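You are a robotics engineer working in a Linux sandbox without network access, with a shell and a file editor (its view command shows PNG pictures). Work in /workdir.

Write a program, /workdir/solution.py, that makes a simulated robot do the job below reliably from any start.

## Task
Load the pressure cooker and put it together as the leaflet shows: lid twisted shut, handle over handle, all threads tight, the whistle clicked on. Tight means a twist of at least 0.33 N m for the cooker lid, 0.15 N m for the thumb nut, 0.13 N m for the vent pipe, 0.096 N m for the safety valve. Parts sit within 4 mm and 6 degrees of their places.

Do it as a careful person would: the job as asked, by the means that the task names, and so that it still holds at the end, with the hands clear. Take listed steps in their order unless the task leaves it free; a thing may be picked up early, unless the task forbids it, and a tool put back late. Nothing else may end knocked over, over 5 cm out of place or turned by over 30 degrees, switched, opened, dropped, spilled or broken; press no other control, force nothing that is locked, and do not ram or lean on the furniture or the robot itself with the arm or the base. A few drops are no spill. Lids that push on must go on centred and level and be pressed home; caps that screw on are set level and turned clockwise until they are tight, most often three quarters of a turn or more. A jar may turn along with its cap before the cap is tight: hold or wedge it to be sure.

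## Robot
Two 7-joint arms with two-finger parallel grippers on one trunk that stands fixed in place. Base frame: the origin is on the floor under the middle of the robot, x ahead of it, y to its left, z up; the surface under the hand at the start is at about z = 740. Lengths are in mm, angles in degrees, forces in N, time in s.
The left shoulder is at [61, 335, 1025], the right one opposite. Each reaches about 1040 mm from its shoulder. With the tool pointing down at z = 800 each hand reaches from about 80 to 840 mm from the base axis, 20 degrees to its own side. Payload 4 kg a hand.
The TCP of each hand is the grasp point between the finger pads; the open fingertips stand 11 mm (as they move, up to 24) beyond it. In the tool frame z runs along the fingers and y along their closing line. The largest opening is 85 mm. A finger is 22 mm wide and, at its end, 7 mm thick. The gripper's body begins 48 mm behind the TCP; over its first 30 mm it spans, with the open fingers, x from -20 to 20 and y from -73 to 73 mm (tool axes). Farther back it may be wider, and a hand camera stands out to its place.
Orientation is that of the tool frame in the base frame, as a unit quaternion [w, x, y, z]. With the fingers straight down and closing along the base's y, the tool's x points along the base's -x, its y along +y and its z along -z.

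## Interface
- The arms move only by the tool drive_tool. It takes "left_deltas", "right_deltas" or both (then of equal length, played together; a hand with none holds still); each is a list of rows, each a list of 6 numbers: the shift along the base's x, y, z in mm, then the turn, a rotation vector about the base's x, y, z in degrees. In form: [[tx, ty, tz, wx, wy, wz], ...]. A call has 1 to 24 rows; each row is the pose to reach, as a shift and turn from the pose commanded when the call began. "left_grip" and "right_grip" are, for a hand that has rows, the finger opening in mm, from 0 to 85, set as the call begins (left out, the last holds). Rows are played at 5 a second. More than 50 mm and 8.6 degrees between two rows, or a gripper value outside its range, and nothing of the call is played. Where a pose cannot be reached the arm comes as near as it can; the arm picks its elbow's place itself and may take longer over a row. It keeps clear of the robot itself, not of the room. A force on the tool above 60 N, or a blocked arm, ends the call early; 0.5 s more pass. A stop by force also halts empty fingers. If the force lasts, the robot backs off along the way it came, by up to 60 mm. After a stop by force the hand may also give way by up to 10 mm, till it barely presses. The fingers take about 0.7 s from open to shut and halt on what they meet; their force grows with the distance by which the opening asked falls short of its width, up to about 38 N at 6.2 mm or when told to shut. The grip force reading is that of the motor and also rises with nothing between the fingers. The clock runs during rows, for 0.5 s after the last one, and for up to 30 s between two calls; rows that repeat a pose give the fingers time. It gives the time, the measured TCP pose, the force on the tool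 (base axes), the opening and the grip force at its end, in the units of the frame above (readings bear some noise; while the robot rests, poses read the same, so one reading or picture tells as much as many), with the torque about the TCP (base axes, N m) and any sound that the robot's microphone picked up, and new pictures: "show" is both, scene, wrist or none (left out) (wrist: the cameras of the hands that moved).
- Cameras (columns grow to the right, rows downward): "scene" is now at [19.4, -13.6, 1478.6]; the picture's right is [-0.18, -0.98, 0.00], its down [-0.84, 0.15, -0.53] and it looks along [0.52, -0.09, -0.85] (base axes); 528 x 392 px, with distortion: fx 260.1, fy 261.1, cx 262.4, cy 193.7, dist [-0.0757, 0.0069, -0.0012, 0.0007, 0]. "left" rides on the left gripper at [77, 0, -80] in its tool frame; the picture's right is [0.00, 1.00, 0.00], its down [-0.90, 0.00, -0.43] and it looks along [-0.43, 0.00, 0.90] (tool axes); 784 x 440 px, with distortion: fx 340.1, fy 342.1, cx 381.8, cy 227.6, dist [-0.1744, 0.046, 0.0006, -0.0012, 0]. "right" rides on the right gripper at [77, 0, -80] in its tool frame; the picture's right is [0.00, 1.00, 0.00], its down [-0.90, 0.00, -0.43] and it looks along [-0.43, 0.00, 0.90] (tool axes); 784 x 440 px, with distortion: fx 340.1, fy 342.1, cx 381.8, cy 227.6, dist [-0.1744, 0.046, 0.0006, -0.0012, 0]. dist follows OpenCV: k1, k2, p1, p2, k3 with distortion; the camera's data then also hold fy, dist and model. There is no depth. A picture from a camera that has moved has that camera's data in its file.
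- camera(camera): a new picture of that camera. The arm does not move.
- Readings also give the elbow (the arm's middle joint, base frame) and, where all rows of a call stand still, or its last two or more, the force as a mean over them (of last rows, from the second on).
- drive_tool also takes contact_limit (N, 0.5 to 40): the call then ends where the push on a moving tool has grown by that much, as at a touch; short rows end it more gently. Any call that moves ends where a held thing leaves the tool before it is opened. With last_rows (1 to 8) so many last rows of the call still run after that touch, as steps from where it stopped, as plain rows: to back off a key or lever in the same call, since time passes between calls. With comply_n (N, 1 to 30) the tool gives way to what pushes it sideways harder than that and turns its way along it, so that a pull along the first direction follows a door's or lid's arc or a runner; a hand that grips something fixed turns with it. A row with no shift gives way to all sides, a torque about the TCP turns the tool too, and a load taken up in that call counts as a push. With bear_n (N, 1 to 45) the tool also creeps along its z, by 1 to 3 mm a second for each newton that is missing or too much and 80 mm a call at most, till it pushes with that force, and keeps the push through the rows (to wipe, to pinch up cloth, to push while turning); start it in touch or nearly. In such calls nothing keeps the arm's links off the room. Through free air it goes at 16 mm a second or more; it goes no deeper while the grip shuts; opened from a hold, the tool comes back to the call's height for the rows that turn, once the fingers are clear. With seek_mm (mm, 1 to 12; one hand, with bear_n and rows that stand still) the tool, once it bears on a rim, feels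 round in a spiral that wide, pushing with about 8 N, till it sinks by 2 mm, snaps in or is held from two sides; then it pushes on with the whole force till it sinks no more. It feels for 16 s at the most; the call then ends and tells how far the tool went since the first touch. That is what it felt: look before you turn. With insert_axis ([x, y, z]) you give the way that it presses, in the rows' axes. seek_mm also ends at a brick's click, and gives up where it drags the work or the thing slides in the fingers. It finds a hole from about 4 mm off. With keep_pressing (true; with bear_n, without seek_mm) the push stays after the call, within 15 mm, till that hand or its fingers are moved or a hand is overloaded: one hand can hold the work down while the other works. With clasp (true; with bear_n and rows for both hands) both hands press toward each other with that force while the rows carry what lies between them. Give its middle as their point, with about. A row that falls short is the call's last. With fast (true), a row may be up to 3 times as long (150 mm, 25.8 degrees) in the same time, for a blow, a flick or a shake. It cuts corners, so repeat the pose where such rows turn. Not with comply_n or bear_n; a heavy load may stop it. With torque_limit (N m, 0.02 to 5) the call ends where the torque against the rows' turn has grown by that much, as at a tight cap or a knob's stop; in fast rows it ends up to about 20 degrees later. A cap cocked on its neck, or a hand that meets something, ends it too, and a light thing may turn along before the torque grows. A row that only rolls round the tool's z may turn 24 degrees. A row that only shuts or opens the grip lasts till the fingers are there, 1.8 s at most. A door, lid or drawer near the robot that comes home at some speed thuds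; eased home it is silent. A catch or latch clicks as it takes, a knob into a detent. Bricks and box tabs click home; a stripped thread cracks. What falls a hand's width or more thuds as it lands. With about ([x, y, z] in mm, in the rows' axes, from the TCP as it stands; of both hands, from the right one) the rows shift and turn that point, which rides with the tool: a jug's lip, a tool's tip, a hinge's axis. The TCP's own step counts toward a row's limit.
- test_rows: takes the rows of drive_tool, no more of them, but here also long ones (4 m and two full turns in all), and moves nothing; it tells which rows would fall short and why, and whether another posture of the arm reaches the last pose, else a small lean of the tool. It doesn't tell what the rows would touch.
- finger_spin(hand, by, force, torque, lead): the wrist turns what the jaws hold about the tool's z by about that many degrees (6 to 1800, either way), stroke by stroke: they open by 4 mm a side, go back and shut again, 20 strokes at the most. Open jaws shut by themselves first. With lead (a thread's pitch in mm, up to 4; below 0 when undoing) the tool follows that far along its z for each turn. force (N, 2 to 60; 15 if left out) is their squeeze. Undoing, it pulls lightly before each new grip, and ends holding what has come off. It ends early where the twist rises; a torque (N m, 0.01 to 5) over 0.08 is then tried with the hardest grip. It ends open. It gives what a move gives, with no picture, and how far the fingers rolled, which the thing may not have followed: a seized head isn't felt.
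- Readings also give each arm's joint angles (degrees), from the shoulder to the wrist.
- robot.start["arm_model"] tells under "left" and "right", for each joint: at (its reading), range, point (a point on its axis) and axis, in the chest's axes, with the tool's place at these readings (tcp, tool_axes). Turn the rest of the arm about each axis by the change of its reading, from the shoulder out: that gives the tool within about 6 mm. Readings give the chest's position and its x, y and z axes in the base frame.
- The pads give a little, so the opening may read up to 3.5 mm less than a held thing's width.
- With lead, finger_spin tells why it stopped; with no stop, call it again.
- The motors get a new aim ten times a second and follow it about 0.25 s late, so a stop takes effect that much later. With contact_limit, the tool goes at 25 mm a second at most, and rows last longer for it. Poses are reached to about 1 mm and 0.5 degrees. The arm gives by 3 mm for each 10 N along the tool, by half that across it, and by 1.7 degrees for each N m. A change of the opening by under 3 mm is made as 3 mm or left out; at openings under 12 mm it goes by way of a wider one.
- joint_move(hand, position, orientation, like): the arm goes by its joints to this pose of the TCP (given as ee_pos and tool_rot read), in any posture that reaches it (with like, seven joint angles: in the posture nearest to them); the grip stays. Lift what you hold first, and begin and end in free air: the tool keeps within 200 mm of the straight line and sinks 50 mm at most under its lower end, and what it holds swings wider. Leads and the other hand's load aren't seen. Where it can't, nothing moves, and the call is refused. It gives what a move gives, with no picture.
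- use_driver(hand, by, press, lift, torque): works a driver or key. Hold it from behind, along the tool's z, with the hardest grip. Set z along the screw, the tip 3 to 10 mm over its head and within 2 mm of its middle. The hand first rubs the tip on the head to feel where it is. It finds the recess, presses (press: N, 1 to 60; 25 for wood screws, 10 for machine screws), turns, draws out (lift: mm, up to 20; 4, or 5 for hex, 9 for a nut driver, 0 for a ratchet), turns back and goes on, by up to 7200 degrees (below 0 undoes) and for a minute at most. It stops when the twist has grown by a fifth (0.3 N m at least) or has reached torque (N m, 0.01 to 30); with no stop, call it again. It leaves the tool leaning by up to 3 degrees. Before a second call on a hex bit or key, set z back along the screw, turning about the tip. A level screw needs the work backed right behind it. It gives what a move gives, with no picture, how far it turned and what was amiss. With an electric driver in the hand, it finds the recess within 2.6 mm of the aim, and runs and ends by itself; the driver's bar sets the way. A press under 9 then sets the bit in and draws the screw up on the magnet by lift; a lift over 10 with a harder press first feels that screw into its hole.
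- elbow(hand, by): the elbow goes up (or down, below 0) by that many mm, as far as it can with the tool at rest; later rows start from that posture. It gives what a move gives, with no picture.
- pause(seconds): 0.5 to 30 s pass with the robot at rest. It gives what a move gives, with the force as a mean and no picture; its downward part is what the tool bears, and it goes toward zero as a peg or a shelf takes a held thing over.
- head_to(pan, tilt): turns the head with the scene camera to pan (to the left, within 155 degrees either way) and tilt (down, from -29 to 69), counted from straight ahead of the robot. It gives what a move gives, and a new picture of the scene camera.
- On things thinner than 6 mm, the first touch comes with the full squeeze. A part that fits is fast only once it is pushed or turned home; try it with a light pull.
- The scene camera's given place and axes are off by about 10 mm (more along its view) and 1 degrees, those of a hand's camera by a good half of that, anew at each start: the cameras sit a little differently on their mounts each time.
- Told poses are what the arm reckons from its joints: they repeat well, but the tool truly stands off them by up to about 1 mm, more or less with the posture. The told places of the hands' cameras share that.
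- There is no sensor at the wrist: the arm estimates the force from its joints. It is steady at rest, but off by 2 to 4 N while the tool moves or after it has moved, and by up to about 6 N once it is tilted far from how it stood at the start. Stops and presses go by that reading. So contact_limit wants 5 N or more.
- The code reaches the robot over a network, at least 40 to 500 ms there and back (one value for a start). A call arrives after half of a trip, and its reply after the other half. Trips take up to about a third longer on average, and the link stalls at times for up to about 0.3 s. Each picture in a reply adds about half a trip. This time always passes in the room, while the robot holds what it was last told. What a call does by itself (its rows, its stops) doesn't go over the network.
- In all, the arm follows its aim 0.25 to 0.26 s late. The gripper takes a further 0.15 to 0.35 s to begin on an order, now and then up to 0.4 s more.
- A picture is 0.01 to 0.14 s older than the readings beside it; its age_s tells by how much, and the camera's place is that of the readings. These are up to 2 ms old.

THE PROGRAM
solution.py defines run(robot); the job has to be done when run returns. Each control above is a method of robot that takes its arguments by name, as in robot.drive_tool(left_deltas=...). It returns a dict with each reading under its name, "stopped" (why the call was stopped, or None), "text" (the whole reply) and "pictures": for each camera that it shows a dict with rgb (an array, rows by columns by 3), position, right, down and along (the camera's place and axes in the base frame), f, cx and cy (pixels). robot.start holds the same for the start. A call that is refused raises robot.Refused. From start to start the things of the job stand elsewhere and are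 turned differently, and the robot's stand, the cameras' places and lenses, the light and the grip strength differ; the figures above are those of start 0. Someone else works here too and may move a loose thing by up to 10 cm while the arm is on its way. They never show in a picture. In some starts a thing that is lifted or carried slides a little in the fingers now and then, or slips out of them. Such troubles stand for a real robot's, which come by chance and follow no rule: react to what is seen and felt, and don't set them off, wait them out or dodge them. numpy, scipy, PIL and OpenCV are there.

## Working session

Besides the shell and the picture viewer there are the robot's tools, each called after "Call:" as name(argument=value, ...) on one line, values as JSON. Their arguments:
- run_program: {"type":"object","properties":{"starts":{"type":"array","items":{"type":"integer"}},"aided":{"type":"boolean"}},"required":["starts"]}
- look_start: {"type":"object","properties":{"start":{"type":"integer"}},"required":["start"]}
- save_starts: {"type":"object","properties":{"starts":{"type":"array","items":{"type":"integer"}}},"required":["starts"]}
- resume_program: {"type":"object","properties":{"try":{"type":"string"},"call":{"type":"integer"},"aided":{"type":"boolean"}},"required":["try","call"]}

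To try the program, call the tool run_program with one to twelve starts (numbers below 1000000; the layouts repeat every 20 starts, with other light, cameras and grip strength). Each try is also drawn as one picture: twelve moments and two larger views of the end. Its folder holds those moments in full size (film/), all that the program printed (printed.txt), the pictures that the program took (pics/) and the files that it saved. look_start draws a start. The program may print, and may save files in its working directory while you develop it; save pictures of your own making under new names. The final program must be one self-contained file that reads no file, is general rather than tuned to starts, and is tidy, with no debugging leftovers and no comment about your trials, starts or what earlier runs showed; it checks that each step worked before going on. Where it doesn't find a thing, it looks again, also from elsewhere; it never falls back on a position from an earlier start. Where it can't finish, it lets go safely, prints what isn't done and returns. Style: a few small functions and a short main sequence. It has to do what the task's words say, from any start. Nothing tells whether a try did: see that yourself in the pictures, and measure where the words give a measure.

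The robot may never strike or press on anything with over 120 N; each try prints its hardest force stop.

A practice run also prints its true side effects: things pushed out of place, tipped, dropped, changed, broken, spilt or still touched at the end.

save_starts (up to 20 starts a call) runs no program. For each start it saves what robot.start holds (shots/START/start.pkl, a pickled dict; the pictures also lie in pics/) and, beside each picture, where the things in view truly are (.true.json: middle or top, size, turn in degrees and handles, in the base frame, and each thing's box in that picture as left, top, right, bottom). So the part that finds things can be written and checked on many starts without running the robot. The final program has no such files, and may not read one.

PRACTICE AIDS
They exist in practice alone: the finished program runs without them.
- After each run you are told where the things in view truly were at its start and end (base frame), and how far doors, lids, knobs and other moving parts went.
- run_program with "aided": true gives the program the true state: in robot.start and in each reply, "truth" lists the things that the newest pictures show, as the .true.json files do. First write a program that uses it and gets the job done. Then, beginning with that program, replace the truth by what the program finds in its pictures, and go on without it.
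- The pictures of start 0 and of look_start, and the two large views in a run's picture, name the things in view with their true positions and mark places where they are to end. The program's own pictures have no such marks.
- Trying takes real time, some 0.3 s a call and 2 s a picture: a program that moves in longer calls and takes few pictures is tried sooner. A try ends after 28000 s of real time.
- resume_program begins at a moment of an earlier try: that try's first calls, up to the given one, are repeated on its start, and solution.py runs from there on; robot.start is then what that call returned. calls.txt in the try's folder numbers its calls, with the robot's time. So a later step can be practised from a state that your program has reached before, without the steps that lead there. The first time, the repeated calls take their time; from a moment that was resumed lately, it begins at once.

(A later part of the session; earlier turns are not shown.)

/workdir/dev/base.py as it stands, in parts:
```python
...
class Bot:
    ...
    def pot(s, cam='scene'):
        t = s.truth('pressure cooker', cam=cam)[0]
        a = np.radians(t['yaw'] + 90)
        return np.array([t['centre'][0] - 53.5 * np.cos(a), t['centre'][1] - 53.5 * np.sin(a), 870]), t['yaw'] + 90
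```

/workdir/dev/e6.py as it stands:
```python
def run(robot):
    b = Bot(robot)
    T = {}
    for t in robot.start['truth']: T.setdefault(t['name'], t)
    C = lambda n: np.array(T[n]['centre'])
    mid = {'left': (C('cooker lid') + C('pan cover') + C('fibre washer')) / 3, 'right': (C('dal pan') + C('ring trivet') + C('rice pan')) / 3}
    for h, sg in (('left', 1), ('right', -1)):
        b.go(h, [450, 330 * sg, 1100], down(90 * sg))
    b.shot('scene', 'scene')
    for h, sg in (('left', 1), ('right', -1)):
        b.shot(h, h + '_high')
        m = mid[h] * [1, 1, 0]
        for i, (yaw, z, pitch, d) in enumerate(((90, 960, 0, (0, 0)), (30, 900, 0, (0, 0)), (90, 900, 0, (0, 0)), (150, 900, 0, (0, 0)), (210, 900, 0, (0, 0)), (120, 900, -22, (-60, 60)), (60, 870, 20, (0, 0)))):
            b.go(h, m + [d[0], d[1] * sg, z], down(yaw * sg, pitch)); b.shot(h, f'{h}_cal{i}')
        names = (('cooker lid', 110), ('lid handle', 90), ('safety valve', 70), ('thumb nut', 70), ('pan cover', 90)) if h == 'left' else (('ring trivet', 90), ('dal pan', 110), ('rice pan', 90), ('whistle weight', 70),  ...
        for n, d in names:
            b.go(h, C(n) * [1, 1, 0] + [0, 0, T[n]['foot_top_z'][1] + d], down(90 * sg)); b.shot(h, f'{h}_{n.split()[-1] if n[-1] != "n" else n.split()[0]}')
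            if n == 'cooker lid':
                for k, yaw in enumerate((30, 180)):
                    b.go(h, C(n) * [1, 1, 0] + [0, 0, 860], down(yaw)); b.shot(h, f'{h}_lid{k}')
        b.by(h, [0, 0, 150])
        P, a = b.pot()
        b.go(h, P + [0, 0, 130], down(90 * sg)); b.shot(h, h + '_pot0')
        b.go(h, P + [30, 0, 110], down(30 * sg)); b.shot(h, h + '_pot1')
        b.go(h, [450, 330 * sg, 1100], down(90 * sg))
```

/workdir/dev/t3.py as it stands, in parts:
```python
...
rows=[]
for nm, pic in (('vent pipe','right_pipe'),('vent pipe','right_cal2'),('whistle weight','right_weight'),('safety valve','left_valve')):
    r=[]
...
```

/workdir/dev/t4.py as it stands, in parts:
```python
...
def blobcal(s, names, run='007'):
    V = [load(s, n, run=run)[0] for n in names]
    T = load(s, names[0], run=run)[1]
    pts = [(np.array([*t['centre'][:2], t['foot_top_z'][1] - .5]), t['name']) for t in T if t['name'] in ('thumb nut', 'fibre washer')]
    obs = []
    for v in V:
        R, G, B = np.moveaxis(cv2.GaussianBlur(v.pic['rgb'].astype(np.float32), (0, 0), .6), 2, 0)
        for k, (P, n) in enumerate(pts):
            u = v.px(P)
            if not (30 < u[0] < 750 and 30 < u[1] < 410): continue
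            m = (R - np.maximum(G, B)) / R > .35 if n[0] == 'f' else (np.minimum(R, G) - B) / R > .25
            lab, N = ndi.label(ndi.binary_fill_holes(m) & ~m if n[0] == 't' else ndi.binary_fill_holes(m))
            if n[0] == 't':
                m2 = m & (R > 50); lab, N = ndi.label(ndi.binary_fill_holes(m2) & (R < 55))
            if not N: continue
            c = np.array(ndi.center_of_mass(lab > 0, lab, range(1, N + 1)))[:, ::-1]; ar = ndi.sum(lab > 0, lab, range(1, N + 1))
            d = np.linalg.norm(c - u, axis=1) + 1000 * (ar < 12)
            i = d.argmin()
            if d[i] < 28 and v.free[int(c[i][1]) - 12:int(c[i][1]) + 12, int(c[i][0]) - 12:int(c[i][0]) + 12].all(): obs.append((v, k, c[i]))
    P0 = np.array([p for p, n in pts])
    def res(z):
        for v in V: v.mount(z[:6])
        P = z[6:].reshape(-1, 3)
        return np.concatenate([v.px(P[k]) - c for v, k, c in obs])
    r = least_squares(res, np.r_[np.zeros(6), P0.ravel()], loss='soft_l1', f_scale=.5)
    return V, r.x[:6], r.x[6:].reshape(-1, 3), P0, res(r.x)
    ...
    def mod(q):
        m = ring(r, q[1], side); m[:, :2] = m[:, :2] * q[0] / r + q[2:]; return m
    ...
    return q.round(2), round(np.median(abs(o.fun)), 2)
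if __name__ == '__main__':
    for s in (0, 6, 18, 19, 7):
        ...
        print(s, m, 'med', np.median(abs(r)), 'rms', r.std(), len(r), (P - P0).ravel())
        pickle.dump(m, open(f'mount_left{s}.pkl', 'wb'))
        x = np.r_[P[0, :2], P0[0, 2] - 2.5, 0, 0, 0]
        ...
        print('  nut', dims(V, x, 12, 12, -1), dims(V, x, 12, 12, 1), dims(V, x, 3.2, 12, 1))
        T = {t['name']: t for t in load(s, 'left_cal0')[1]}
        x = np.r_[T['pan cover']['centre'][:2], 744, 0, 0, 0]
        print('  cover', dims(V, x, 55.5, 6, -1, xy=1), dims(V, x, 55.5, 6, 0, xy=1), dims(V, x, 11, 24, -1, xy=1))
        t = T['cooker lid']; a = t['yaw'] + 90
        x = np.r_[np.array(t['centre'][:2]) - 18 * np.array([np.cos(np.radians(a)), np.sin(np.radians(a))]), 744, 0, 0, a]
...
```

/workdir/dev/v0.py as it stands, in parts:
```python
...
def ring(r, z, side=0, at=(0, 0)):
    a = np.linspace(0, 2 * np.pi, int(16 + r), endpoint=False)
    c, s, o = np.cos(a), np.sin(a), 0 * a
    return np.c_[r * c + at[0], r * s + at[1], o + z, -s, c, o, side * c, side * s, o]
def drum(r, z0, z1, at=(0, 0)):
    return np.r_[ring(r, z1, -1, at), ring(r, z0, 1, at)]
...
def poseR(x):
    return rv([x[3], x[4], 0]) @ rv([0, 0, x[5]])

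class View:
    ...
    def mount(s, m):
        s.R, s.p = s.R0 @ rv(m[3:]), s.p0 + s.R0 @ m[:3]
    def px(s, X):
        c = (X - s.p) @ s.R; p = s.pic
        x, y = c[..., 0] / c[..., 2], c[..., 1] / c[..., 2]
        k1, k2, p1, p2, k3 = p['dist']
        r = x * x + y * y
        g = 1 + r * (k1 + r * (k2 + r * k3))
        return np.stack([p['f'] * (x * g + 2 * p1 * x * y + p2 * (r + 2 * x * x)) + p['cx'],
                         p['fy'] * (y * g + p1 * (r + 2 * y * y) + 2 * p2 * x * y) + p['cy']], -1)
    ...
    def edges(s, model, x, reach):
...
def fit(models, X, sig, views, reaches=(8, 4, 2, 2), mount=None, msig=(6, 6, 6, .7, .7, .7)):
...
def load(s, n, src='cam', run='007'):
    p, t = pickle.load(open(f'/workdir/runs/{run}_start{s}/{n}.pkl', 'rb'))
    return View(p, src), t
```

```bash
cd /workdir/dev; cat > t5.py <<'EOF'
from t4 import *
def pfit(V, x, mod, q0, reaches=(5, 3, 2, 2)):
    q = np.array(q0, float); x = np.array(x, float)
    for reach in reaches:
        E = [(v, *v.edges(mod(q), x, reach)) for v in V]
        def res(y):
            P = mod(y)[:, :3] @ poseR(x).T + x[:3]
            return np.concatenate([w * ((v.px(P[i]) - uv) * nn).sum(1) for v, i, uv, nn, w in E] + [(y - q0) * .02])
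        o = least_squares(res, q, loss='cauchy', f_scale=.5); q = o.x
    return q.round(2), float(round(np.median(abs(o.fun)), 2))
def ring_(r, z, side=0, at=(0, 0), n=40):
    m = ring(n - 16, z, side); m[:, :2] = m[:, :2] * r / (n - 16) + at; return m
def line_(a, b, face=(0, 0, 0), n=16):
    a, b = np.array(a, float), np.array(b, float); t = (np.arange(n)[:, None] + .5) / n
    return np.c_[a + t * (b - a), np.tile((b - a) / np.linalg.norm(b - a), (n, 1)), np.tile(face, (n, 1))]
def hexa(r, z, a0=0, side=0):
    a = np.radians(a0 + 60 * np.arange(7) - 30); p = np.c_[np.cos(a), np.sin(a), 0 * a] * r / np.cos(np.pi / 6) + [0, 0, z]
    return np.concatenate([line_(p[i], p[i + 1], side * (p[i] + p[i + 1]) * [1, 1, 0], 4) for i in range(6)])
if __name__ == '__main__':
  for s in (6, 18, 19):
    m = pickle.load(open(f'mount_left{s}.pkl', 'rb'))
    def LV(*n):
        V = [load(s, 'left_' + k)[0] for k in n]
        for v in V: v.mount(m)
        return V
    V = LV('cal1', 'cal2', 'cal3', 'cal4', 'cal5', 'cal6', 'lid', 'lid0', 'lid1', 'handle')
    T = {t['name']: t for t in load(s, 'left_cal0')[1] + load(s, 'left_handle')[1]}
    t = T['cooker lid']; a = t['yaw'] + 90
    x = np.r_[np.array(t['centre'][:2]) - 18 * np.array([np.cos(np.radians(a)), np.sin(np.radians(a))]), 744, 0, 0, a]
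    x = fit([np.r_[ring(75, 18), ring(57, 27), ring(14, 39)]], [x], [9, 9, 3, 0, 0, 0], V)[0][0]
    q, e = pfit(V, x, lambda q: np.r_[line_((45, q[0] + 45 * q[3] / 57.3, q[2]), (125, q[0] + 125 * q[3] / 57.3, q[2]), (0, -1, 0)), line_((45, -q[0] + 45 * q[3] / 57.3, q[2]), (125, -q[0] + 125 * q[3] / 57.3, q[2]), (0, 1, 0))], [11, 0, 30, 0])
    x[5] += q[3]
    print(s, 'lid', x, 'bracket hw,_,z,dyaw', q, e)
    print(' ends', pfit(V, x, lambda q: line_((q[0], -9, q[1]), (q[0], 9, q[1])), [42, 30]), pfit(V, x, lambda q: line_((q[0], -9, q[1]), (q[0], 9, q[1])), [127, 30]))
    for nm, q0 in (('stud1', [3, 51, 56, 0]), ('stud2', [3, 51, 106, 0]), ('boss2', [11, 31, -34, 34]), ('bstud', [3.5, 41, -34, 34]), ('cstud', [3.5, 51, 0, 0])):
        print(' ', nm, pfit(V, x, lambda q: ring_(q[0], q[1], 0, q[2:]), q0))
    print('  skirt', pfit(V, x, lambda q: ring_(q[0], q[1], -1), [91.5, 16]), pfit(V, x, lambda q: ring_(q[0], q[1], 1), [91.5, 0]))
    t = T['lid handle']; x = np.array([*t['centre'][:2], t['foot_top_z'][0], 0, 0, t['yaw'] + 90])
    box = lambda q: np.r_[line_((-q[0], q[1], 12), (q[0], q[1], 12), (0, -1, 0)), line_((-q[0], -q[1], 12), (q[0], -q[1], 12), (0, 1, 0)), line_((q[0], -q[1], 12), (q[0], q[1], 12), (-1, 0, 0)), line_((-q[0], -q[1], 12), (-q[0], q[1], 12), (1, 0, 0)),
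                          line_((-q[0], q[1], 0), (q[0], q[1], 0), (0, 1, 0)), line_((-q[0], -q[1], 0), (q[0], -q[1], 0), (0, -1, 0))]
    x = fit([box([75.5, 13.5])], [x], [9, 9, 3, 2, 2, 3], V)[0][0]
    print(' handle', x, pfit(V, x, box, [75.5, 13.5]), [pfit(V, x, lambda q: ring_(q[0], q[1], 0, q[2:]), [3.3, 12, k, 0]) for k in (-62, -12)])
    t = T['safety valve']; x = np.array([*t['centre'][:2], t['foot_top_z'][0], 0, 0, t['yaw']]); V = LV('cal1', 'cal2', 'cal3', 'cal4', 'valve', 'nut', 'cover')
    x = fit([np.r_[hexa(9.5, 12)]], [x], [9, 9, 0, 0, 0, 9], V)[0][0]
    print(' valve', x, pfit(V, x, lambda q: hexa(q[0], q[1]), [9.5, 12]), pfit(V, x, lambda q: ring_(q[0], q[1], -1), [7, 15]), pfit(V, x, lambda q: ring_(q[0], q[1], 1), [7.3, 12]))
    V = LV('pot0', 'pot1'); t = [t for t in load(s, 'left_pot0')[1] if t['name'] == 'pressure cooker'][0]; a = t['yaw'] + 90
    x = np.r_[np.array(t['centre'][:2]) - 53.5 * np.array([np.cos(np.radians(a)), np.sin(np.radians(a))]), 740, 0, 0, a]
    print(' pot', pfit(V, x, lambda q: ring_(q[0], q[1], -1, q[2:]), [87, 123, 0, 0]), pfit(V, x, lambda q: ring_(q[0], q[1], 0, q[2:]), [78, 130, 0, 0]))
EOF
python3 t5.py
```

```text
6 lid [561.66 469.68 744.36   0.     0.   264.41] bracket hw,_,z,dyaw [11.48 -0.   30.75  0.41] 0.46
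 ends (array([42.32, 32.3 ]), 0.33) (array([127.53,  29.97]), 0.38)
  stud1 (array([ 2.13, 52.34, 54.53, -0.18]), 0.37)
  stud2 (array([  1.93,  53.06, 103.8 ,  -0.1 ]), 0.3)
  boss2 (array([ 11.97,  28.36, -34.11,  35.78]), 0.16)
  bstud (array([  3.86,  40.45, -34.25,  35.92]), 0.2)
  cstud (array([ 3.74, 51.27,  0.45, -0.6 ]), 0.29)
  skirt (array([89.1 , 18.44]), 0.21) (array([88.45, -8.73]), 0.13)
 handle [545.04 300.34 753.85  -1.25   0.24  -5.55] (array([75.76, 14.08]), 0.49) [(array([  3.04,  11.14, -62.04,  -0.08]), 0.19), (array([  3.1 ,  11.27, -12.01,  -0.04]), 0.29)]
 valve [426.19 435.38 744.     0.     0.    24.87] (array([ 9.72, 11.92]), 0.55) (array([ 8.17, 15.2 ]), 0.53) (array([ 8.07, 15.52]), 0.56)
 pot (array([ 86.5 , 126.52,   0.24,  -0.73]), 0.12) (array([ 74.45, 130.67,   0.21,  -0.51]), 0.09)
18 lid [604.45 390.64 744.28   0.     0.   -82.02] bracket hw,_,z,dyaw [11.78  0.   30.52 -0.02] 0.34
 ends (array([42.48, 33.  ]), 0.38) (array([127.55,  30.39]), 0.22)
  stud1 (array([ 2.29, 52.57, 54.57, -0.23]), 0.47)
  stud2 (array([  2.27,  52.89, 104.28,   0.06]), 0.43)
  boss2 (array([ 12.02,  28.66, -34.13,  35.32]), 0.17)
  bstud (array([  3.82,  40.86, -33.98,  35.53]), 0.26)
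  cstud (array([ 3.69, 51.23,  0.39, -0.62]), 0.26)
  skirt (array([89.06, 18.4 ]), 0.25) (array([88.81, -5.41]), 0.26)
 handle [653.62 176.53 741.61   2.29   0.16   7.42] (array([75.59, 13.39]), 0.35) [(array([  2.87,  11.99, -61.72,   0.89]), 0.19), (array([  3.04,  11.89, -11.75,   0.9 ]), 0.29)]
 valve [378.72 310.29 740.     0.     0.    70.43] (array([ 9.64, 11.86]), 0.36) (array([ 8.13, 15.3 ]), 0.24) (array([ 7.38, 12.68]), 0.14)
 pot (array([ 87.66, 123.99,   0.42,   1.1 ]), 0.22) (array([ 75.23, 128.43,   0.55,   1.19]), 0.21)
19 lid [485.15 370.81 744.11   0.     0.   269.83] bracket hw,_,z,dyaw [11.75  0.   30.22 -0.17] 0.24
 ends (array([42.22, 31.16]), 0.42) (array([127.59,  30.4 ]), 0.12)
  stud1 (array([ 1.88, 52.66, 54.03, -0.09]), 0.21)
  stud2 (array([  1.91,  52.83, 103.99,  -0.14]), 0.3)
  boss2 (array([ 12.02,  28.64, -33.99,  35.68]), 0.2)
  bstud (array([  3.48,  41.08, -33.71,  35.62]), 0.47)
  cstud (array([ 3.76, 51.23,  0.42, -0.63]), 0.35)
  skirt (array([89.05, 18.47]), 0.2) (array([91.07,  0.13]), 0.11)
 handle [544.32 187.68 753.32  -2.22  -0.53 191.49] (array([75.63, 13.75]), 0.34) [(array([  3.15,  11.6 , -62.37,   0.64]), 0.31), (array([  3.21,  11.75, -12.28,   0.57]), 0.23)]
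 valve [316.66 325.81 744.     0.     0.   -90.29] (array([ 9.79, 12.33]), 0.55) (array([ 8.05, 15.62]), 0.42) (array([ 7.36, 12.18]), 0.35)
 pot (array([ 86.87, 125.8 ,  -1.32,  -0.34]), 0.12) (array([ 74.97, 129.4 ,  -1.1 ,   0.02]), 0.15)
```

```bash
cd /workdir/dev; cat > t6.py <<'EOF'
from t5 import *
M = {'gasket': np.r_[drum(86.6, 0, 6.5)], 'ring trivet': ring(55, 16, -1), 'dal pan': ring(55, 42, -1), 'rice pan': ring(55, 42, -1)}
for s in (0, 6, 19):
    V = [load(s, f'right_{n}')[0] for n in [f'cal{i}' for i in range(7)] + ['trivet', 'dal', 'rice', 'weight', 'pipe']]
    T = {t['name']: t for t in load(s, f'right_cal0')[1] + load(s, f'right_pipe')[1]}
    X = [[*T[n]['centre'][:2], T[n]['foot_top_z'][0], 0, 0, T[n]['yaw']] for n in M]
    Y, m, q = fit(list(M.values()), X, [20, 20, 2, 0, 0, 0], V, (16, 10, 6, 4, 2, 2), np.zeros(6))
    pickle.dump(m, open(f'mount_right{s}.pkl', 'wb'))
    print(s, m, (Y - X)[:, :3].ravel(), np.median(q[..., 2], 0))
    Y[:, 2] = np.array(X)[:, 2]
    rg = lambda x, r, z, side, V=V: pfit(V, x, lambda q: ring_(q[0], q[1], side), [r, z], (3, 2, 2))
    print(' gasket', rg(Y[0], 86.6, 6.5, -1), rg(Y[0], 86.6, 0, 1), rg(Y[0], 78.5, 6.5, 1), rg(Y[0], 78.5, 0, -1))
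    print(' trivet', rg(Y[1], 55, 16, -1), rg(Y[1], 52.5, 16, 1), [pfit(V, Y[1], lambda q: np.r_[line_((-45, q[0], q[1]), (45, q[0], q[1])), line_((-45, -q[0], q[1]), (45, -q[0], q[1]))][:, p], [4, 4], (3, 2)) for p in (range(9), [1, 0, 2, 4, 3, 5, 7, 6, 8])])
    print(' dal', rg(Y[2], 55, 42, -1), rg(Y[2], 53.5, 42, 1), 'rice', rg(Y[3], 55, 42, -1), rg(Y[3], 53.5, 42, 1))
    t = T['whistle weight']; x = np.array([*t['centre'][:2], 744, 0, 0, 0.]); x = fit([ring(12, 30, -1), ], [x], [5, 5, 0, 0, 0, 0], V)[0][0]
    print(' whistle', x, rg(x, 12, 30, -1), rg(x, 13, 0, 1), rg(x, 11.5, 21, 1), rg(x, 13, 19, 1), rg(x, 9, 33, 0))
    t = T['vent pipe']; x = np.array([*t['centre'][:2], 744, 0, 0, t['yaw']]); x = fit([hexa(9.7, 12)], [x], [5, 5, 0, 0, 0, 3], V)[0][0]
    print(' vent', x, pfit(V, x, lambda q: hexa(q[0], q[1]), [9.5, 12]), rg(x, 4, 32, -1), rg(x, 7, 14, 0))
    V = [load(s, f'right_pot{i}')[0] for i in (0, 1)] + [load(s, f'left_pot{i}')[0] for i in (0, 1) if s]
    for i, v in enumerate(V): v.mount(m if i < 2 else pickle.load(open(f'mount_left{s}.pkl', 'rb')))
    t = [t for t in load(s, 'right_pot0')[1] if t['name'] == 'pressure cooker'][0]; a = t['yaw'] + 90
    x = np.r_[np.array(t['centre'][:2]) - 53.5 * np.array([np.cos(np.radians(a)), np.sin(np.radians(a))]), 740, 0, 0, a]
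    x = fit([np.r_[ring(75, 130), ring(87, 125, -1)]], [x], [5, 5, 0, 0, 0, 0], V)[0][0]
    print(' pot', x, rg(x, 75, 130, 0, V), rg(x, 87, 125, -1, V), rg(x, 87, 122, 1, V), pfit(V, x, lambda q: np.r_[line_((100, q[0] + 100 * q[2] / 57.3, q[1]), (185, q[0] + 185 * q[2] / 57.3, q[1])), line_((100, -q[0] + 100 * q[2] / 57.3, q[1]), (185, -q[0] + 185 * q[2] / 57.3, q[1]))], [13, 108, 0]), pfit(V, x, lambda q: line_((q[0], -9, 108), (q[0], 9, 108)), [194]))
    if s == 0:
        # the arrow and the handle's height, from the side pictures
        for n, uv in (('rim0', (980 - 330, 550 - 292)), ('rim2', (980 - 385, 1100 - 742))):
            v = load(0, n, run='003')[0]; v.mount(m)
            xx = np.array([394.6, -35.8, 740, 0, 0, 3.]); best = min((np.linalg.norm(v.px(xx[:3] + [77 * np.cos(np.radians(a)), 77 * np.sin(np.radians(a)), z]) - np.array(uv) / 1.25), a, z) for a in np.arange(150, 220, .5) for z in range(90, 125))
            print(n, best)
EOF
python3 t6.py
```

```text
0 [ 0.34 -3.08 -3.53 -0.42  0.04 -0.68] [ 1.32 -0.7   1.3   0.46 -0.55 -2.9   1.98 -1.31  1.74  0.31 -0.86  1.66] [0.21 0.55 0.44 0.31]
 gasket (array([86.64,  7.6 ]), 0.17) (array([86.68,  2.3 ]), 0.11) (array([78.74,  8.51]), 0.17) (array([78.56,  1.99]), 0.21)
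 trivet (array([54.79, 17.67]), 0.23) (array([52.89, 18.64]), 0.27) [(array([3.88, 3.36]), 0.34), (array([3.83, 5.45]), 0.32)]
 dal (array([54.84, 43.92]), 0.4) (array([54.65, 43.43]), 0.45) rice (array([55.11, 43.53]), 0.23) (array([54.88, 42.27]), 0.41)
 whistle [ 485.09 -492.53  744.      0.      0.      0.  ] (array([10.54, 32.39]), 0.24) (array([13.24,  1.8 ]), 0.14) (array([11.11, 23.43]), 0.21) (array([13.05, 21.67]), 0.15) (array([10.83, 31.9 ]), 0.25)
 vent [ 560.69 -495.16  744.      0.      0.    -91.36] (array([10.13, 12.48]), 0.25) (array([ 4.22, 31.53]), 0.58) (array([ 7.79, 16.53]), 0.29)
 pot [412.46 -90.1  740.     0.     0.     2.  ] (array([ 74.87, 131.3 ]), 0.1) (array([ 87.13, 126.52]), 0.09) (array([ 87., 122.]), 0.0) (array([14.68, 92.74, -0.35]), 0.49) (array([193.95]), 0.0)
rim0 (np.float64(1.0518424468054093), np.float64(181.0), 112)
rim2 (np.float64(0.462081905208479), np.float64(181.5), 112)
6 [-4.68 -0.68  9.16  0.03  0.01  0.17] [-0.25 -1.11  1.47 -1.21 -0.96 -1.86  0.51 -1.34  2.23 -1.25 -1.16  2.21] [0.19 0.41 0.39 0.33]
 gasket (array([86.61,  7.87]), 0.13) (array([86.57,  2.56]), 0.19) (array([78.61,  8.78]), 0.17) (array([78.53,  1.91]), 0.16)
 trivet (array([54.79, 18.26]), 0.23) (array([52.19, 12.55]), 0.49) [(array([3.9 , 3.87]), 0.17), (array([3.82, 6.54]), 0.25)]
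 dal (array([54.93, 44.37]), 0.39) (array([54.04, 41.54]), 0.5) rice (array([54.94, 44.28]), 0.29) (array([54.71, 43.07]), 0.56)
 whistle [ 533.82 -319.24  744.      0.      0.      0.  ] (array([10.63, 32.33]), 0.29) (array([13.3 ,  1.87]), 0.16) (array([11.81, 24.11]), 0.18) (array([13.08, 21.9 ]), 0.19) (array([10.87, 31.98]), 0.31)
 vent [ 609.94 -321.22  744.      0.      0.    -91.02] (array([ 8.29, 14.49]), 0.39) (array([ 3.91, 31.89]), 0.37) (array([ 8.48, 14.73]), 0.31)
 pot [453.03  80.01 740.     0.     0.    -7.  ] (array([ 74.45, 130.79]), 0.16) (array([ 86.7 , 126.23]), 0.23) (array([ 87., 122.]), 0.0) (array([14.29, 95.91, -0.07]), 0.33) (array([197.93]), 0.0)
19 [-3.91  1.39  0.79 -0.57 -0.5  -0.36] [ 0.63  0.49  0.8  -0.58 -0.6  -2.05  1.42 -0.48  1.16  0.92  0.01  1.52] [0.24 0.57 0.47 0.32]
 gasket (array([86.53,  7.31]), 0.18) (array([86.67,  2.1 ]), 0.15) (array([78.66,  7.62]), 0.16) (array([78.48,  1.94]), 0.19)
 trivet (array([53.94, 17.26]), 0.54) (array([53.97, 18.48]), 0.43) [(array([4.36, 0.69]), 0.6), (array([4. , 5.7]), 0.31)]
 dal (array([55.04, 42.99]), 0.45) (array([54.66, 43.08]), 0.55) rice (array([55.05, 43.44]), 0.29) (array([55.24, 44.93]), 0.42)
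 whistle [ 513.04 -427.27  744.      0.      0.      0.  ] (array([10.57, 32.37]), 0.24) (array([12.94,  1.8 ]), 0.18) (array([10.89, 23.62]), 0.39) (array([12.81, 21.51]), 0.11) (array([10.75, 32.02]), 0.24)
 vent [ 588.33 -417.19  744.      0.      0.    -80.71] (array([ 9.85, 12.17]), 0.32) (array([ 3.47, 32.52]), 0.3) (array([ 8.74, 14.44]), 0.4)
 pot [432.34 -29.27 740.     0.     0.    14.  ] (array([ 74.95, 129.67]), 0.55) (array([ 87.41, 124.79]), 0.46) (array([ 87., 122.]), 0.0) (array([ 12.63, 109.92,  -0.28]), 0.02) (array([197.91]), 0.07)
```

```bash
cd /workdir; ls; ls dev; cat dev/base.py
```

```text
dev
pics
runs
shots
solution.py
start0
base.py
e1.py
e2.py
e3.py
e4.py
e5.py
e6.py
mk.sh
mont.py
mount_left0.pkl
mount_left18.pkl
mount_left19.pkl
mount_left6.pkl
mount_left7.pkl
mount_right0.pkl
mount_right19.pkl
mount_right6.pkl
t1.py
t2.py
t3.py
t4.py
t5.py
t6.py
v0.py
import numpy as np, cv2, pickle
from scipy.spatial.transform import Rotation as Rot

def q2R(q):
    return Rot.from_quat([q[1], q[2], q[3], q[0]]).as_matrix()
def R2q(R):
    x, y, z, w = Rot.from_matrix(R).as_quat()
    return [float(w), float(x), float(y), float(z)]
def rv(v):
    return Rot.from_rotvec(np.radians(v)).as_matrix()
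DOWN = np.diag([-1., 1., -1.])
def down(yaw=0., pitch=0.):
    return rv([0, 0, yaw]) @ rv([0, -pitch, 0]) @ DOWN
def camR(p):
    return np.array([p['right'], p['down'], p['along']], float).T
def K(p):
    return np.array([[p['f'], 0, p['cx']], [0, p['fy'], p['cy']], [0, 0, 1.]])
def project(p, X):
    X = np.asarray(X, float)
    c = (X - p['position']) @ camR(p)
    x, y = c[..., 0] / c[..., 2], c[..., 1] / c[..., 2]
    k1, k2, p1, p2, k3 = p['dist']
    r = x * x + y * y
    s = 1 + r * (k1 + r * (k2 + r * k3))
    return np.stack([p['f'] * (x * s + 2 * p1 * x * y + p2 * (r + 2 * x * x)) + p['cx'],
                     p['fy'] * (y * s + p1 * (r + 2 * y * y) + 2 * p2 * x * y) + p['cy']], -1)
def ray(p, uv):
    uv = np.asarray(uv, float)
    n = cv2.undistortPointsIter(uv.reshape(-1, 1, 2), K(p), np.array(p['dist'], float), None, None, (3, 30, 1e-9)).reshape(-1, 2)
    d = np.c_[n, np.ones(len(n))] @ camR(p).T
    return d.reshape(uv.shape[:-1] + (3,))
def onplane(p, uv, z):
    d = ray(p, uv)
    return np.asarray(p['position']) + d * ((z - p['position'][2]) / d[..., 2:])

STD = ('clock', 'left_', 'right_', 'chest', 'head', 'left joints', 'right joints')
class Bot:
    def __init__(s, robot):
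        s.r = robot; s.last = robot.start; s.n = 0; s.quiet = False
        s.cmd = {h: s.pose(h) for h in ('left', 'right')}
        s.log = open('log.txt', 'w')
    def pose(s, h):
        return np.array(s.last[h + '_ee_pos'], float), q2R(s.last[h + '_tool_rot'])
    def call(s, name, **kw):
        r = getattr(s.r, name)(**kw); s.n += 1
        if 'left_ee_pos' in r: s.last = r
        s.log.write(f'#{s.n} {name} { {k: (np.round(v[-1], 1).tolist(), len(v)) if "deltas" in k else v for k, v in kw.items()} }\n{r["text"]}\n'); s.log.flush()
        extra = [l for l in r['text'].split('\n') if l and not l.startswith(STD)]
        if extra and name != 'camera': print(f'  #{s.n} {name}:', ' | '.join(extra).replace('the commanded pose now lies on the row\'s line, as far along as the tool got', 'ONLINE').replace('the force on the tool changed by as much as was asked', 'TOUCH'))
        return r
    def st(s, h, tag=''):
        r = s.last
        print(f'#{s.n} {tag}', h, 'p', r[h + '_ee_pos'], 'F', r[h + '_contact_force'], 'T', r[h + '_torque'], 'w', r[h + '_gripper_width'], 'g', r[h + '_grasp_force'], 'j7', r[h + '_joint angles'][5:])
    def sync(s, h):
        s.cmd[h] = s.pose(h)
    def go(s, h, p=None, R=None, grip=None, step=45., astep=8., hold=0, **kw):
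        p0, R0 = s.cmd[h]
        p = p0 if p is None else np.array(p, float); R = R0 if R is None else R
        d = p - p0; w = Rot.from_matrix(R @ R0.T).as_rotvec(degrees=True)
        n = int(max(1, np.ceil(np.linalg.norm(d) / step), np.ceil(np.linalg.norm(w) / astep)))
        k = 0
        while k < n:
            m = min(24 - hold, n - k)
            rows = [list(map(float, np.r_[d, w] * (i + 1) / n)) for i in range(m)]
            a = {h + '_deltas': rows + rows[-1:] * hold}
            if grip is not None: a[h + '_grip'] = grip
            r = s.call('drive_tool', **a, **kw); k += m
            if r['stopped'] or 'measured one' in r['text']:
                s.sync(h); return r
        s.cmd[h] = (p, R)
        if np.linalg.norm(s.pose(h)[0] - p) > 5: print('  OFF', s.n, np.round(s.pose(h)[0] - p, 1))
        return r
    def by(s, h, d, **kw):
        return s.go(h, s.cmd[h][0] + d, **kw)
    def grip(s, h, w):
        return s.go(h, grip=w)
    def shot(s, cam, name=None):
        old = s.last
        r = s.call('camera', camera=cam)
        if 'left_ee_pos' not in r: s.last = old
        pic = r['pictures'][cam]
        if cam != 'scene': pic['tcp'] = s.pose(cam); pic['cmd'] = s.cmd[cam]; pic['joints'] = s.last[cam + '_joint angles']; pic['width'] = s.last[cam + '_gripper_width']
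        if name: pickle.dump((pic, r.get('truth')), open(name + '.pkl', 'wb'))
        return pic
    def look(s, h, target, dist, yaw=0., tilt=0., name=None):
        R = down(yaw, tilt - 25.5)
        c = np.array(target, float) - dist * (R @ [-0.43, 0, 0.903])
        s.go(h, c - R @ [77, 0, -80], R)
        return s.shot(h, name)
    def truth(s, *names, cam='scene'):
        out = []
        for t in s.call('camera', camera=cam)['truth']:
            if t['name'] in names:
                print('   TRUE', t['name'], t['centre'], t['yaw'], t['tilt'], t['foot_top_z']); out.append(t)
        return out
    def pot(s, cam='scene'):
        t = s.truth('pressure cooker', cam=cam)[0]
        a = np.radians(t['yaw'] + 90)
        return np.array([t['centre'][0] - 53.5 * np.cos(a), t['centre'][1] - 53.5 * np.sin(a), 870]), t['yaw'] + 90
```

```bash
cd /workdir/dev; cat v0.py; cat mk.sh; cat mont.py; cat e6.py
```

```text
from base import *
from scipy.optimize import least_squares
np.set_printoptions(precision=2, suppress=True, linewidth=200)

def ring(r, z, side=0, at=(0, 0)):
    a = np.linspace(0, 2 * np.pi, int(16 + r), endpoint=False)
    c, s, o = np.cos(a), np.sin(a), 0 * a
    return np.c_[r * c + at[0], r * s + at[1], o + z, -s, c, o, side * c, side * s, o]
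def drum(r, z0, z1, at=(0, 0)):
    return np.r_[ring(r, z1, -1, at), ring(r, z0, 1, at)]
def line(a, b, face=(0, 0, 0)):
    a, b = np.array(a, float), np.array(b, float)
    L = np.linalg.norm(b - a); n = max(4, int(L / 4))
    t = (np.arange(n)[:, None] + .5) / n
    return np.c_[a + t * (b - a), np.tile((b - a) / L, (n, 1)), np.tile(face, (n, 1))]
def poseR(x):
    return rv([x[3], x[4], 0]) @ rv([0, 0, x[5]])

class View:
    def __init__(s, pic, src='cam'):
        s.pic = pic
        s.img = cv2.GaussianBlur(np.sqrt(pic['rgb'].astype(np.float32) / 255), (0, 0), .7)
        s.R0, s.p0 = Rot.from_matrix(camR(pic)).as_matrix(), np.array(pic['position'], float)
        M = rv([0, -25.5, 0]) @ np.array([[0, -1, 0], [1, 0, 0], [0, 0, 1.]])
        if src != 'cam':
            p, R = pic[src]
            s.R0, s.p0 = R @ M, p + R @ [77, 0, -80]
        s.mount(np.zeros(6))
        s.free = np.ones(s.img.shape[:2], np.uint8)
        w = pic.get('width', 85) / 2; tip = 24 - 13 * (w / 42.5) ** 2.3
        for sg in (-1, 1):
            for box in ([(x, sg * y, z) for x in (-14, 14) for y in (w - 3, w + 10) for z in (tip + 3, tip - 42)],
                        [(x, sg * y, z) for x in (-20, 20) for y, z in ((w - 3, tip - 36), (w + 28, tip - 36), (5, -55), (75, -55))]):
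                c = (np.array(box, float) - [77, 0, -80]) @ M
                uv = c[:, :2] / c[:, 2:]; uv = uv * (1 - .12 * np.minimum((uv ** 2).sum(1, keepdims=True), 1.5)) * pic['f'] + [pic['cx'], pic['cy']]
                cv2.fillConvexPoly(s.free, cv2.convexHull(uv.astype(np.int32)), 0)
    def mount(s, m):
        s.R, s.p = s.R0 @ rv(m[3:]), s.p0 + s.R0 @ m[:3]
    def px(s, X):
        c = (X - s.p) @ s.R; p = s.pic
        x, y = c[..., 0] / c[..., 2], c[..., 1] / c[..., 2]
        k1, k2, p1, p2, k3 = p['dist']
        r = x * x + y * y
        g = 1 + r * (k1 + r * (k2 + r * k3))
        return np.stack([p['f'] * (x * g + 2 * p1 * x * y + p2 * (r + 2 * x * x)) + p['cx'],
                         p['fy'] * (y * g + p1 * (r + 2 * y * y) + 2 * p2 * x * y) + p['cy']], -1)
    def at(s, uv, img=None, inter=cv2.INTER_LINEAR):
        return cv2.remap(s.img if img is None else img, uv.astype(np.float32), None, inter)
    def seen(s, model, x):
        R = poseR(x); P = model[:, :3] @ R.T + x[:3]
        uv = s.px(P); t = s.px(P + .1 * model[:, 3:6] @ R.T) - uv
        n = t[:, ::-1] * [1, -1] / np.linalg.norm(t, axis=1, keepdims=True)
        ok = (((s.p - P) * (model[:, 6:9] @ R.T)).sum(1) >= 0) & (uv > 8).all(1) & (uv < np.array(s.img.shape[1::-1]) - 8).all(1) & ((P - s.p) @ s.R[:, 2] > 20)
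        ok &= s.at(uv[None], s.free, cv2.INTER_NEAREST)[0] > 0
        return ok, uv, n
    def edges(s, model, x, reach):
        ok, uv, n = s.seen(model, x)
        i = np.flatnonzero(ok)
        if not len(i): return i, uv[i], n[i], np.zeros(0)
        uv, n = uv[i], n[i]
        d = np.arange(-reach - 1, reach + 1.01, .5)
        prof = sum(s.at(uv[:, None] + d[None, :, None] * n[:, None] + k * (n[:, ::-1] * [1, -1])[:, None], inter=cv2.INTER_CUBIC) for k in (-1.5, 0, 1.5)) / 3
        g = np.linalg.norm(prof[:, 2:] - prof[:, :-2], axis=2); d = d[1:-1]
        peak = (g[:, 1:-1] >= g[:, :-2]) & (g[:, 1:-1] >= g[:, 2:])
        sc = g[:, 1:-1] * peak * np.exp(-.7 * (d[1:-1] / reach) ** 2)
        k = sc.argmax(1) + 1; j = np.arange(len(k))
        a, b, c = g[j, k - 1], g[j, k], g[j, k + 1]
        off = d[k] + .25 * np.clip((a - c) / np.minimum(a - 2 * b + c, -1e-6), -1, 1)
        return i, uv + off[:, None] * n, n, np.clip(b / .04 - .25, 0, 1) * (sc.max(1) > 0)

def fit(models, X, sig, views, reaches=(8, 4, 2, 2), mount=None, msig=(6, 6, 6, .7, .7, .7)):
    X0 = np.array(X, float); X = X0.copy(); sig = np.array(sig, float) * np.ones_like(X0)
    fr = sig > 0; nm = 0 if mount is None else 6
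    z = np.r_[X[fr], [] if mount is None else mount]
    def put(z):
        X[fr] = z[:len(z) - nm]
        if nm:
            for v in views: v.mount(z[-6:])
    for reach in reaches:
        put(z)
        E = [(v, k, *v.edges(m, X[k], reach)) for v in views for k, m in enumerate(models)]
        def raw(z):
            put(z); Rs = [poseR(x) for x in X]
            return [((v.px(models[k][i, :3] @ Rs[k].T + X[k, :3]) - uv) * n).sum(1) for v, k, i, uv, n, w in E]
        W = np.concatenate([e[-1] for e in E]); c = reach / 4
        def res(z):
            r = np.concatenate(raw(z))
            return np.r_[W * np.sign(r) * c * np.sqrt(np.log1p((r / c) ** 2)), (X - X0)[fr] / sig[fr], z[len(z) - nm:] / msig[:nm]]
        z = least_squares(res, z, max_nfev=12, x_scale='jac').x
    r = raw(z)
    q = np.array([[(w * (abs(e) < 1)).sum(), len(e), np.median(abs(e)) if len(e) else 0] for e, (*_, w) in zip(r, E)]).reshape(len(views), len(models), 3)
    return X.copy(), z[len(z) - nm:], q

def draw(v, models, X, sc=2, im=None):
    if im is None: im = cv2.resize(v.pic['rgb'][..., ::-1], None, fx=sc, fy=sc, interpolation=cv2.INTER_CUBIC)
    for m, x in zip(models, X):
        ok, uv, n = v.seen(m, np.array(x, float))
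        for p in (uv[ok] + .5) * sc - .5: cv2.circle(im, tuple(np.round(p * 16).astype(int)), 12, (0, 255, 0), -1, cv2.LINE_AA, 4)
    return im
def load(s, n, src='cam', run='007'):
    p, t = pickle.load(open(f'/workdir/runs/{run}_start{s}/{n}.pkl', 'rb'))
    return View(p, src), t
#!/bin/bash
cat "$@" > /workdir/solution.py
import sys,cv2,pickle,numpy as np
# mont.py out cols scale rot files...
out,cols,sc,rot=sys.argv[1],int(sys.argv[2]),float(sys.argv[3]),int(sys.argv[4])
ims=[]
for f in sys.argv[5:]:
    if f.endswith('.pkl'):
        d=pickle.load(open(f,'rb')); d=d[0] if isinstance(d,tuple) else d
        im=d['rgb'][...,::-1].copy()
    else: im=cv2.imread(f)
    if rot: im=im[::-1,::-1].copy()
    im=cv2.resize(im,None,fx=sc,fy=sc,interpolation=cv2.INTER_CUBIC if sc>1 else cv2.INTER_AREA)
    cv2.putText(im,f.split('/')[-1][:-4],(4,14),0,.5,(0,255,255),1)
    ims.append(im)
H=max(i.shape[0] for i in ims);W=max(i.shape[1] for i in ims)
ims=[cv2.copyMakeBorder(i,0,H-i.shape[0],0,W-i.shape[1],0) for i in ims]
while len(ims)%cols: ims.append(ims[0]*0)
cv2.imwrite('/workdir/pics/'+out+'.png',np.vstack([np.hstack(ims[i:i+cols]) for i in range(0,len(ims),cols)]))

def run(robot):
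    b = Bot(robot)
    T = {}
    for t in robot.start['truth']: T.setdefault(t['name'], t)
    C = lambda n: np.array(T[n]['centre'])
    mid = {'left': (C('cooker lid') + C('pan cover') + C('fibre washer')) / 3, 'right': (C('dal pan') + C('ring trivet') + C('rice pan')) / 3}
    for h, sg in (('left', 1), ('right', -1)):
        b.go(h, [450, 330 * sg, 1100], down(90 * sg))
    b.shot('scene', 'scene')
    for h, sg in (('left', 1), ('right', -1)):
        b.shot(h, h + '_high')
        m = mid[h] * [1, 1, 0]
        for i, (yaw, z, pitch, d) in enumerate(((90, 960, 0, (0, 0)), (30, 900, 0, (0, 0)), (90, 900, 0, (0, 0)), (150, 900, 0, (0, 0)), (210, 900, 0, (0, 0)), (120, 900, -22, (-60, 60)), (60, 870, 20, (0, 0)))):
            b.go(h, m + [d[0], d[1] * sg, z], down(yaw * sg, pitch)); b.shot(h, f'{h}_cal{i}')
        names = (('cooker lid', 110), ('lid handle', 90), ('safety valve', 70), ('thumb nut', 70), ('pan cover', 90)) if h == 'left' else (('ring trivet', 90), ('dal pan', 110), ('rice pan', 90), ('whistle weight', 70), ('vent pipe', 70))
        for n, d in names:
            b.go(h, C(n) * [1, 1, 0] + [0, 0, T[n]['foot_top_z'][1] + d], down(90 * sg)); b.shot(h, f'{h}_{n.split()[-1] if n[-1] != "n" else n.split()[0]}')
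            if n == 'cooker lid':
                for k, yaw in enumerate((30, 180)):
                    b.go(h, C(n) * [1, 1, 0] + [0, 0, 860], down(yaw)); b.shot(h, f'{h}_lid{k}')
        b.by(h, [0, 0, 150])
        P, a = b.pot()
        b.go(h, P + [0, 0, 130], down(90 * sg)); b.shot(h, h + '_pot0')
        b.go(h, P + [30, 0, 110], down(30 * sg)); b.shot(h, h + '_pot1')
        b.go(h, [450, 330 * sg, 1100], down(90 * sg))
```

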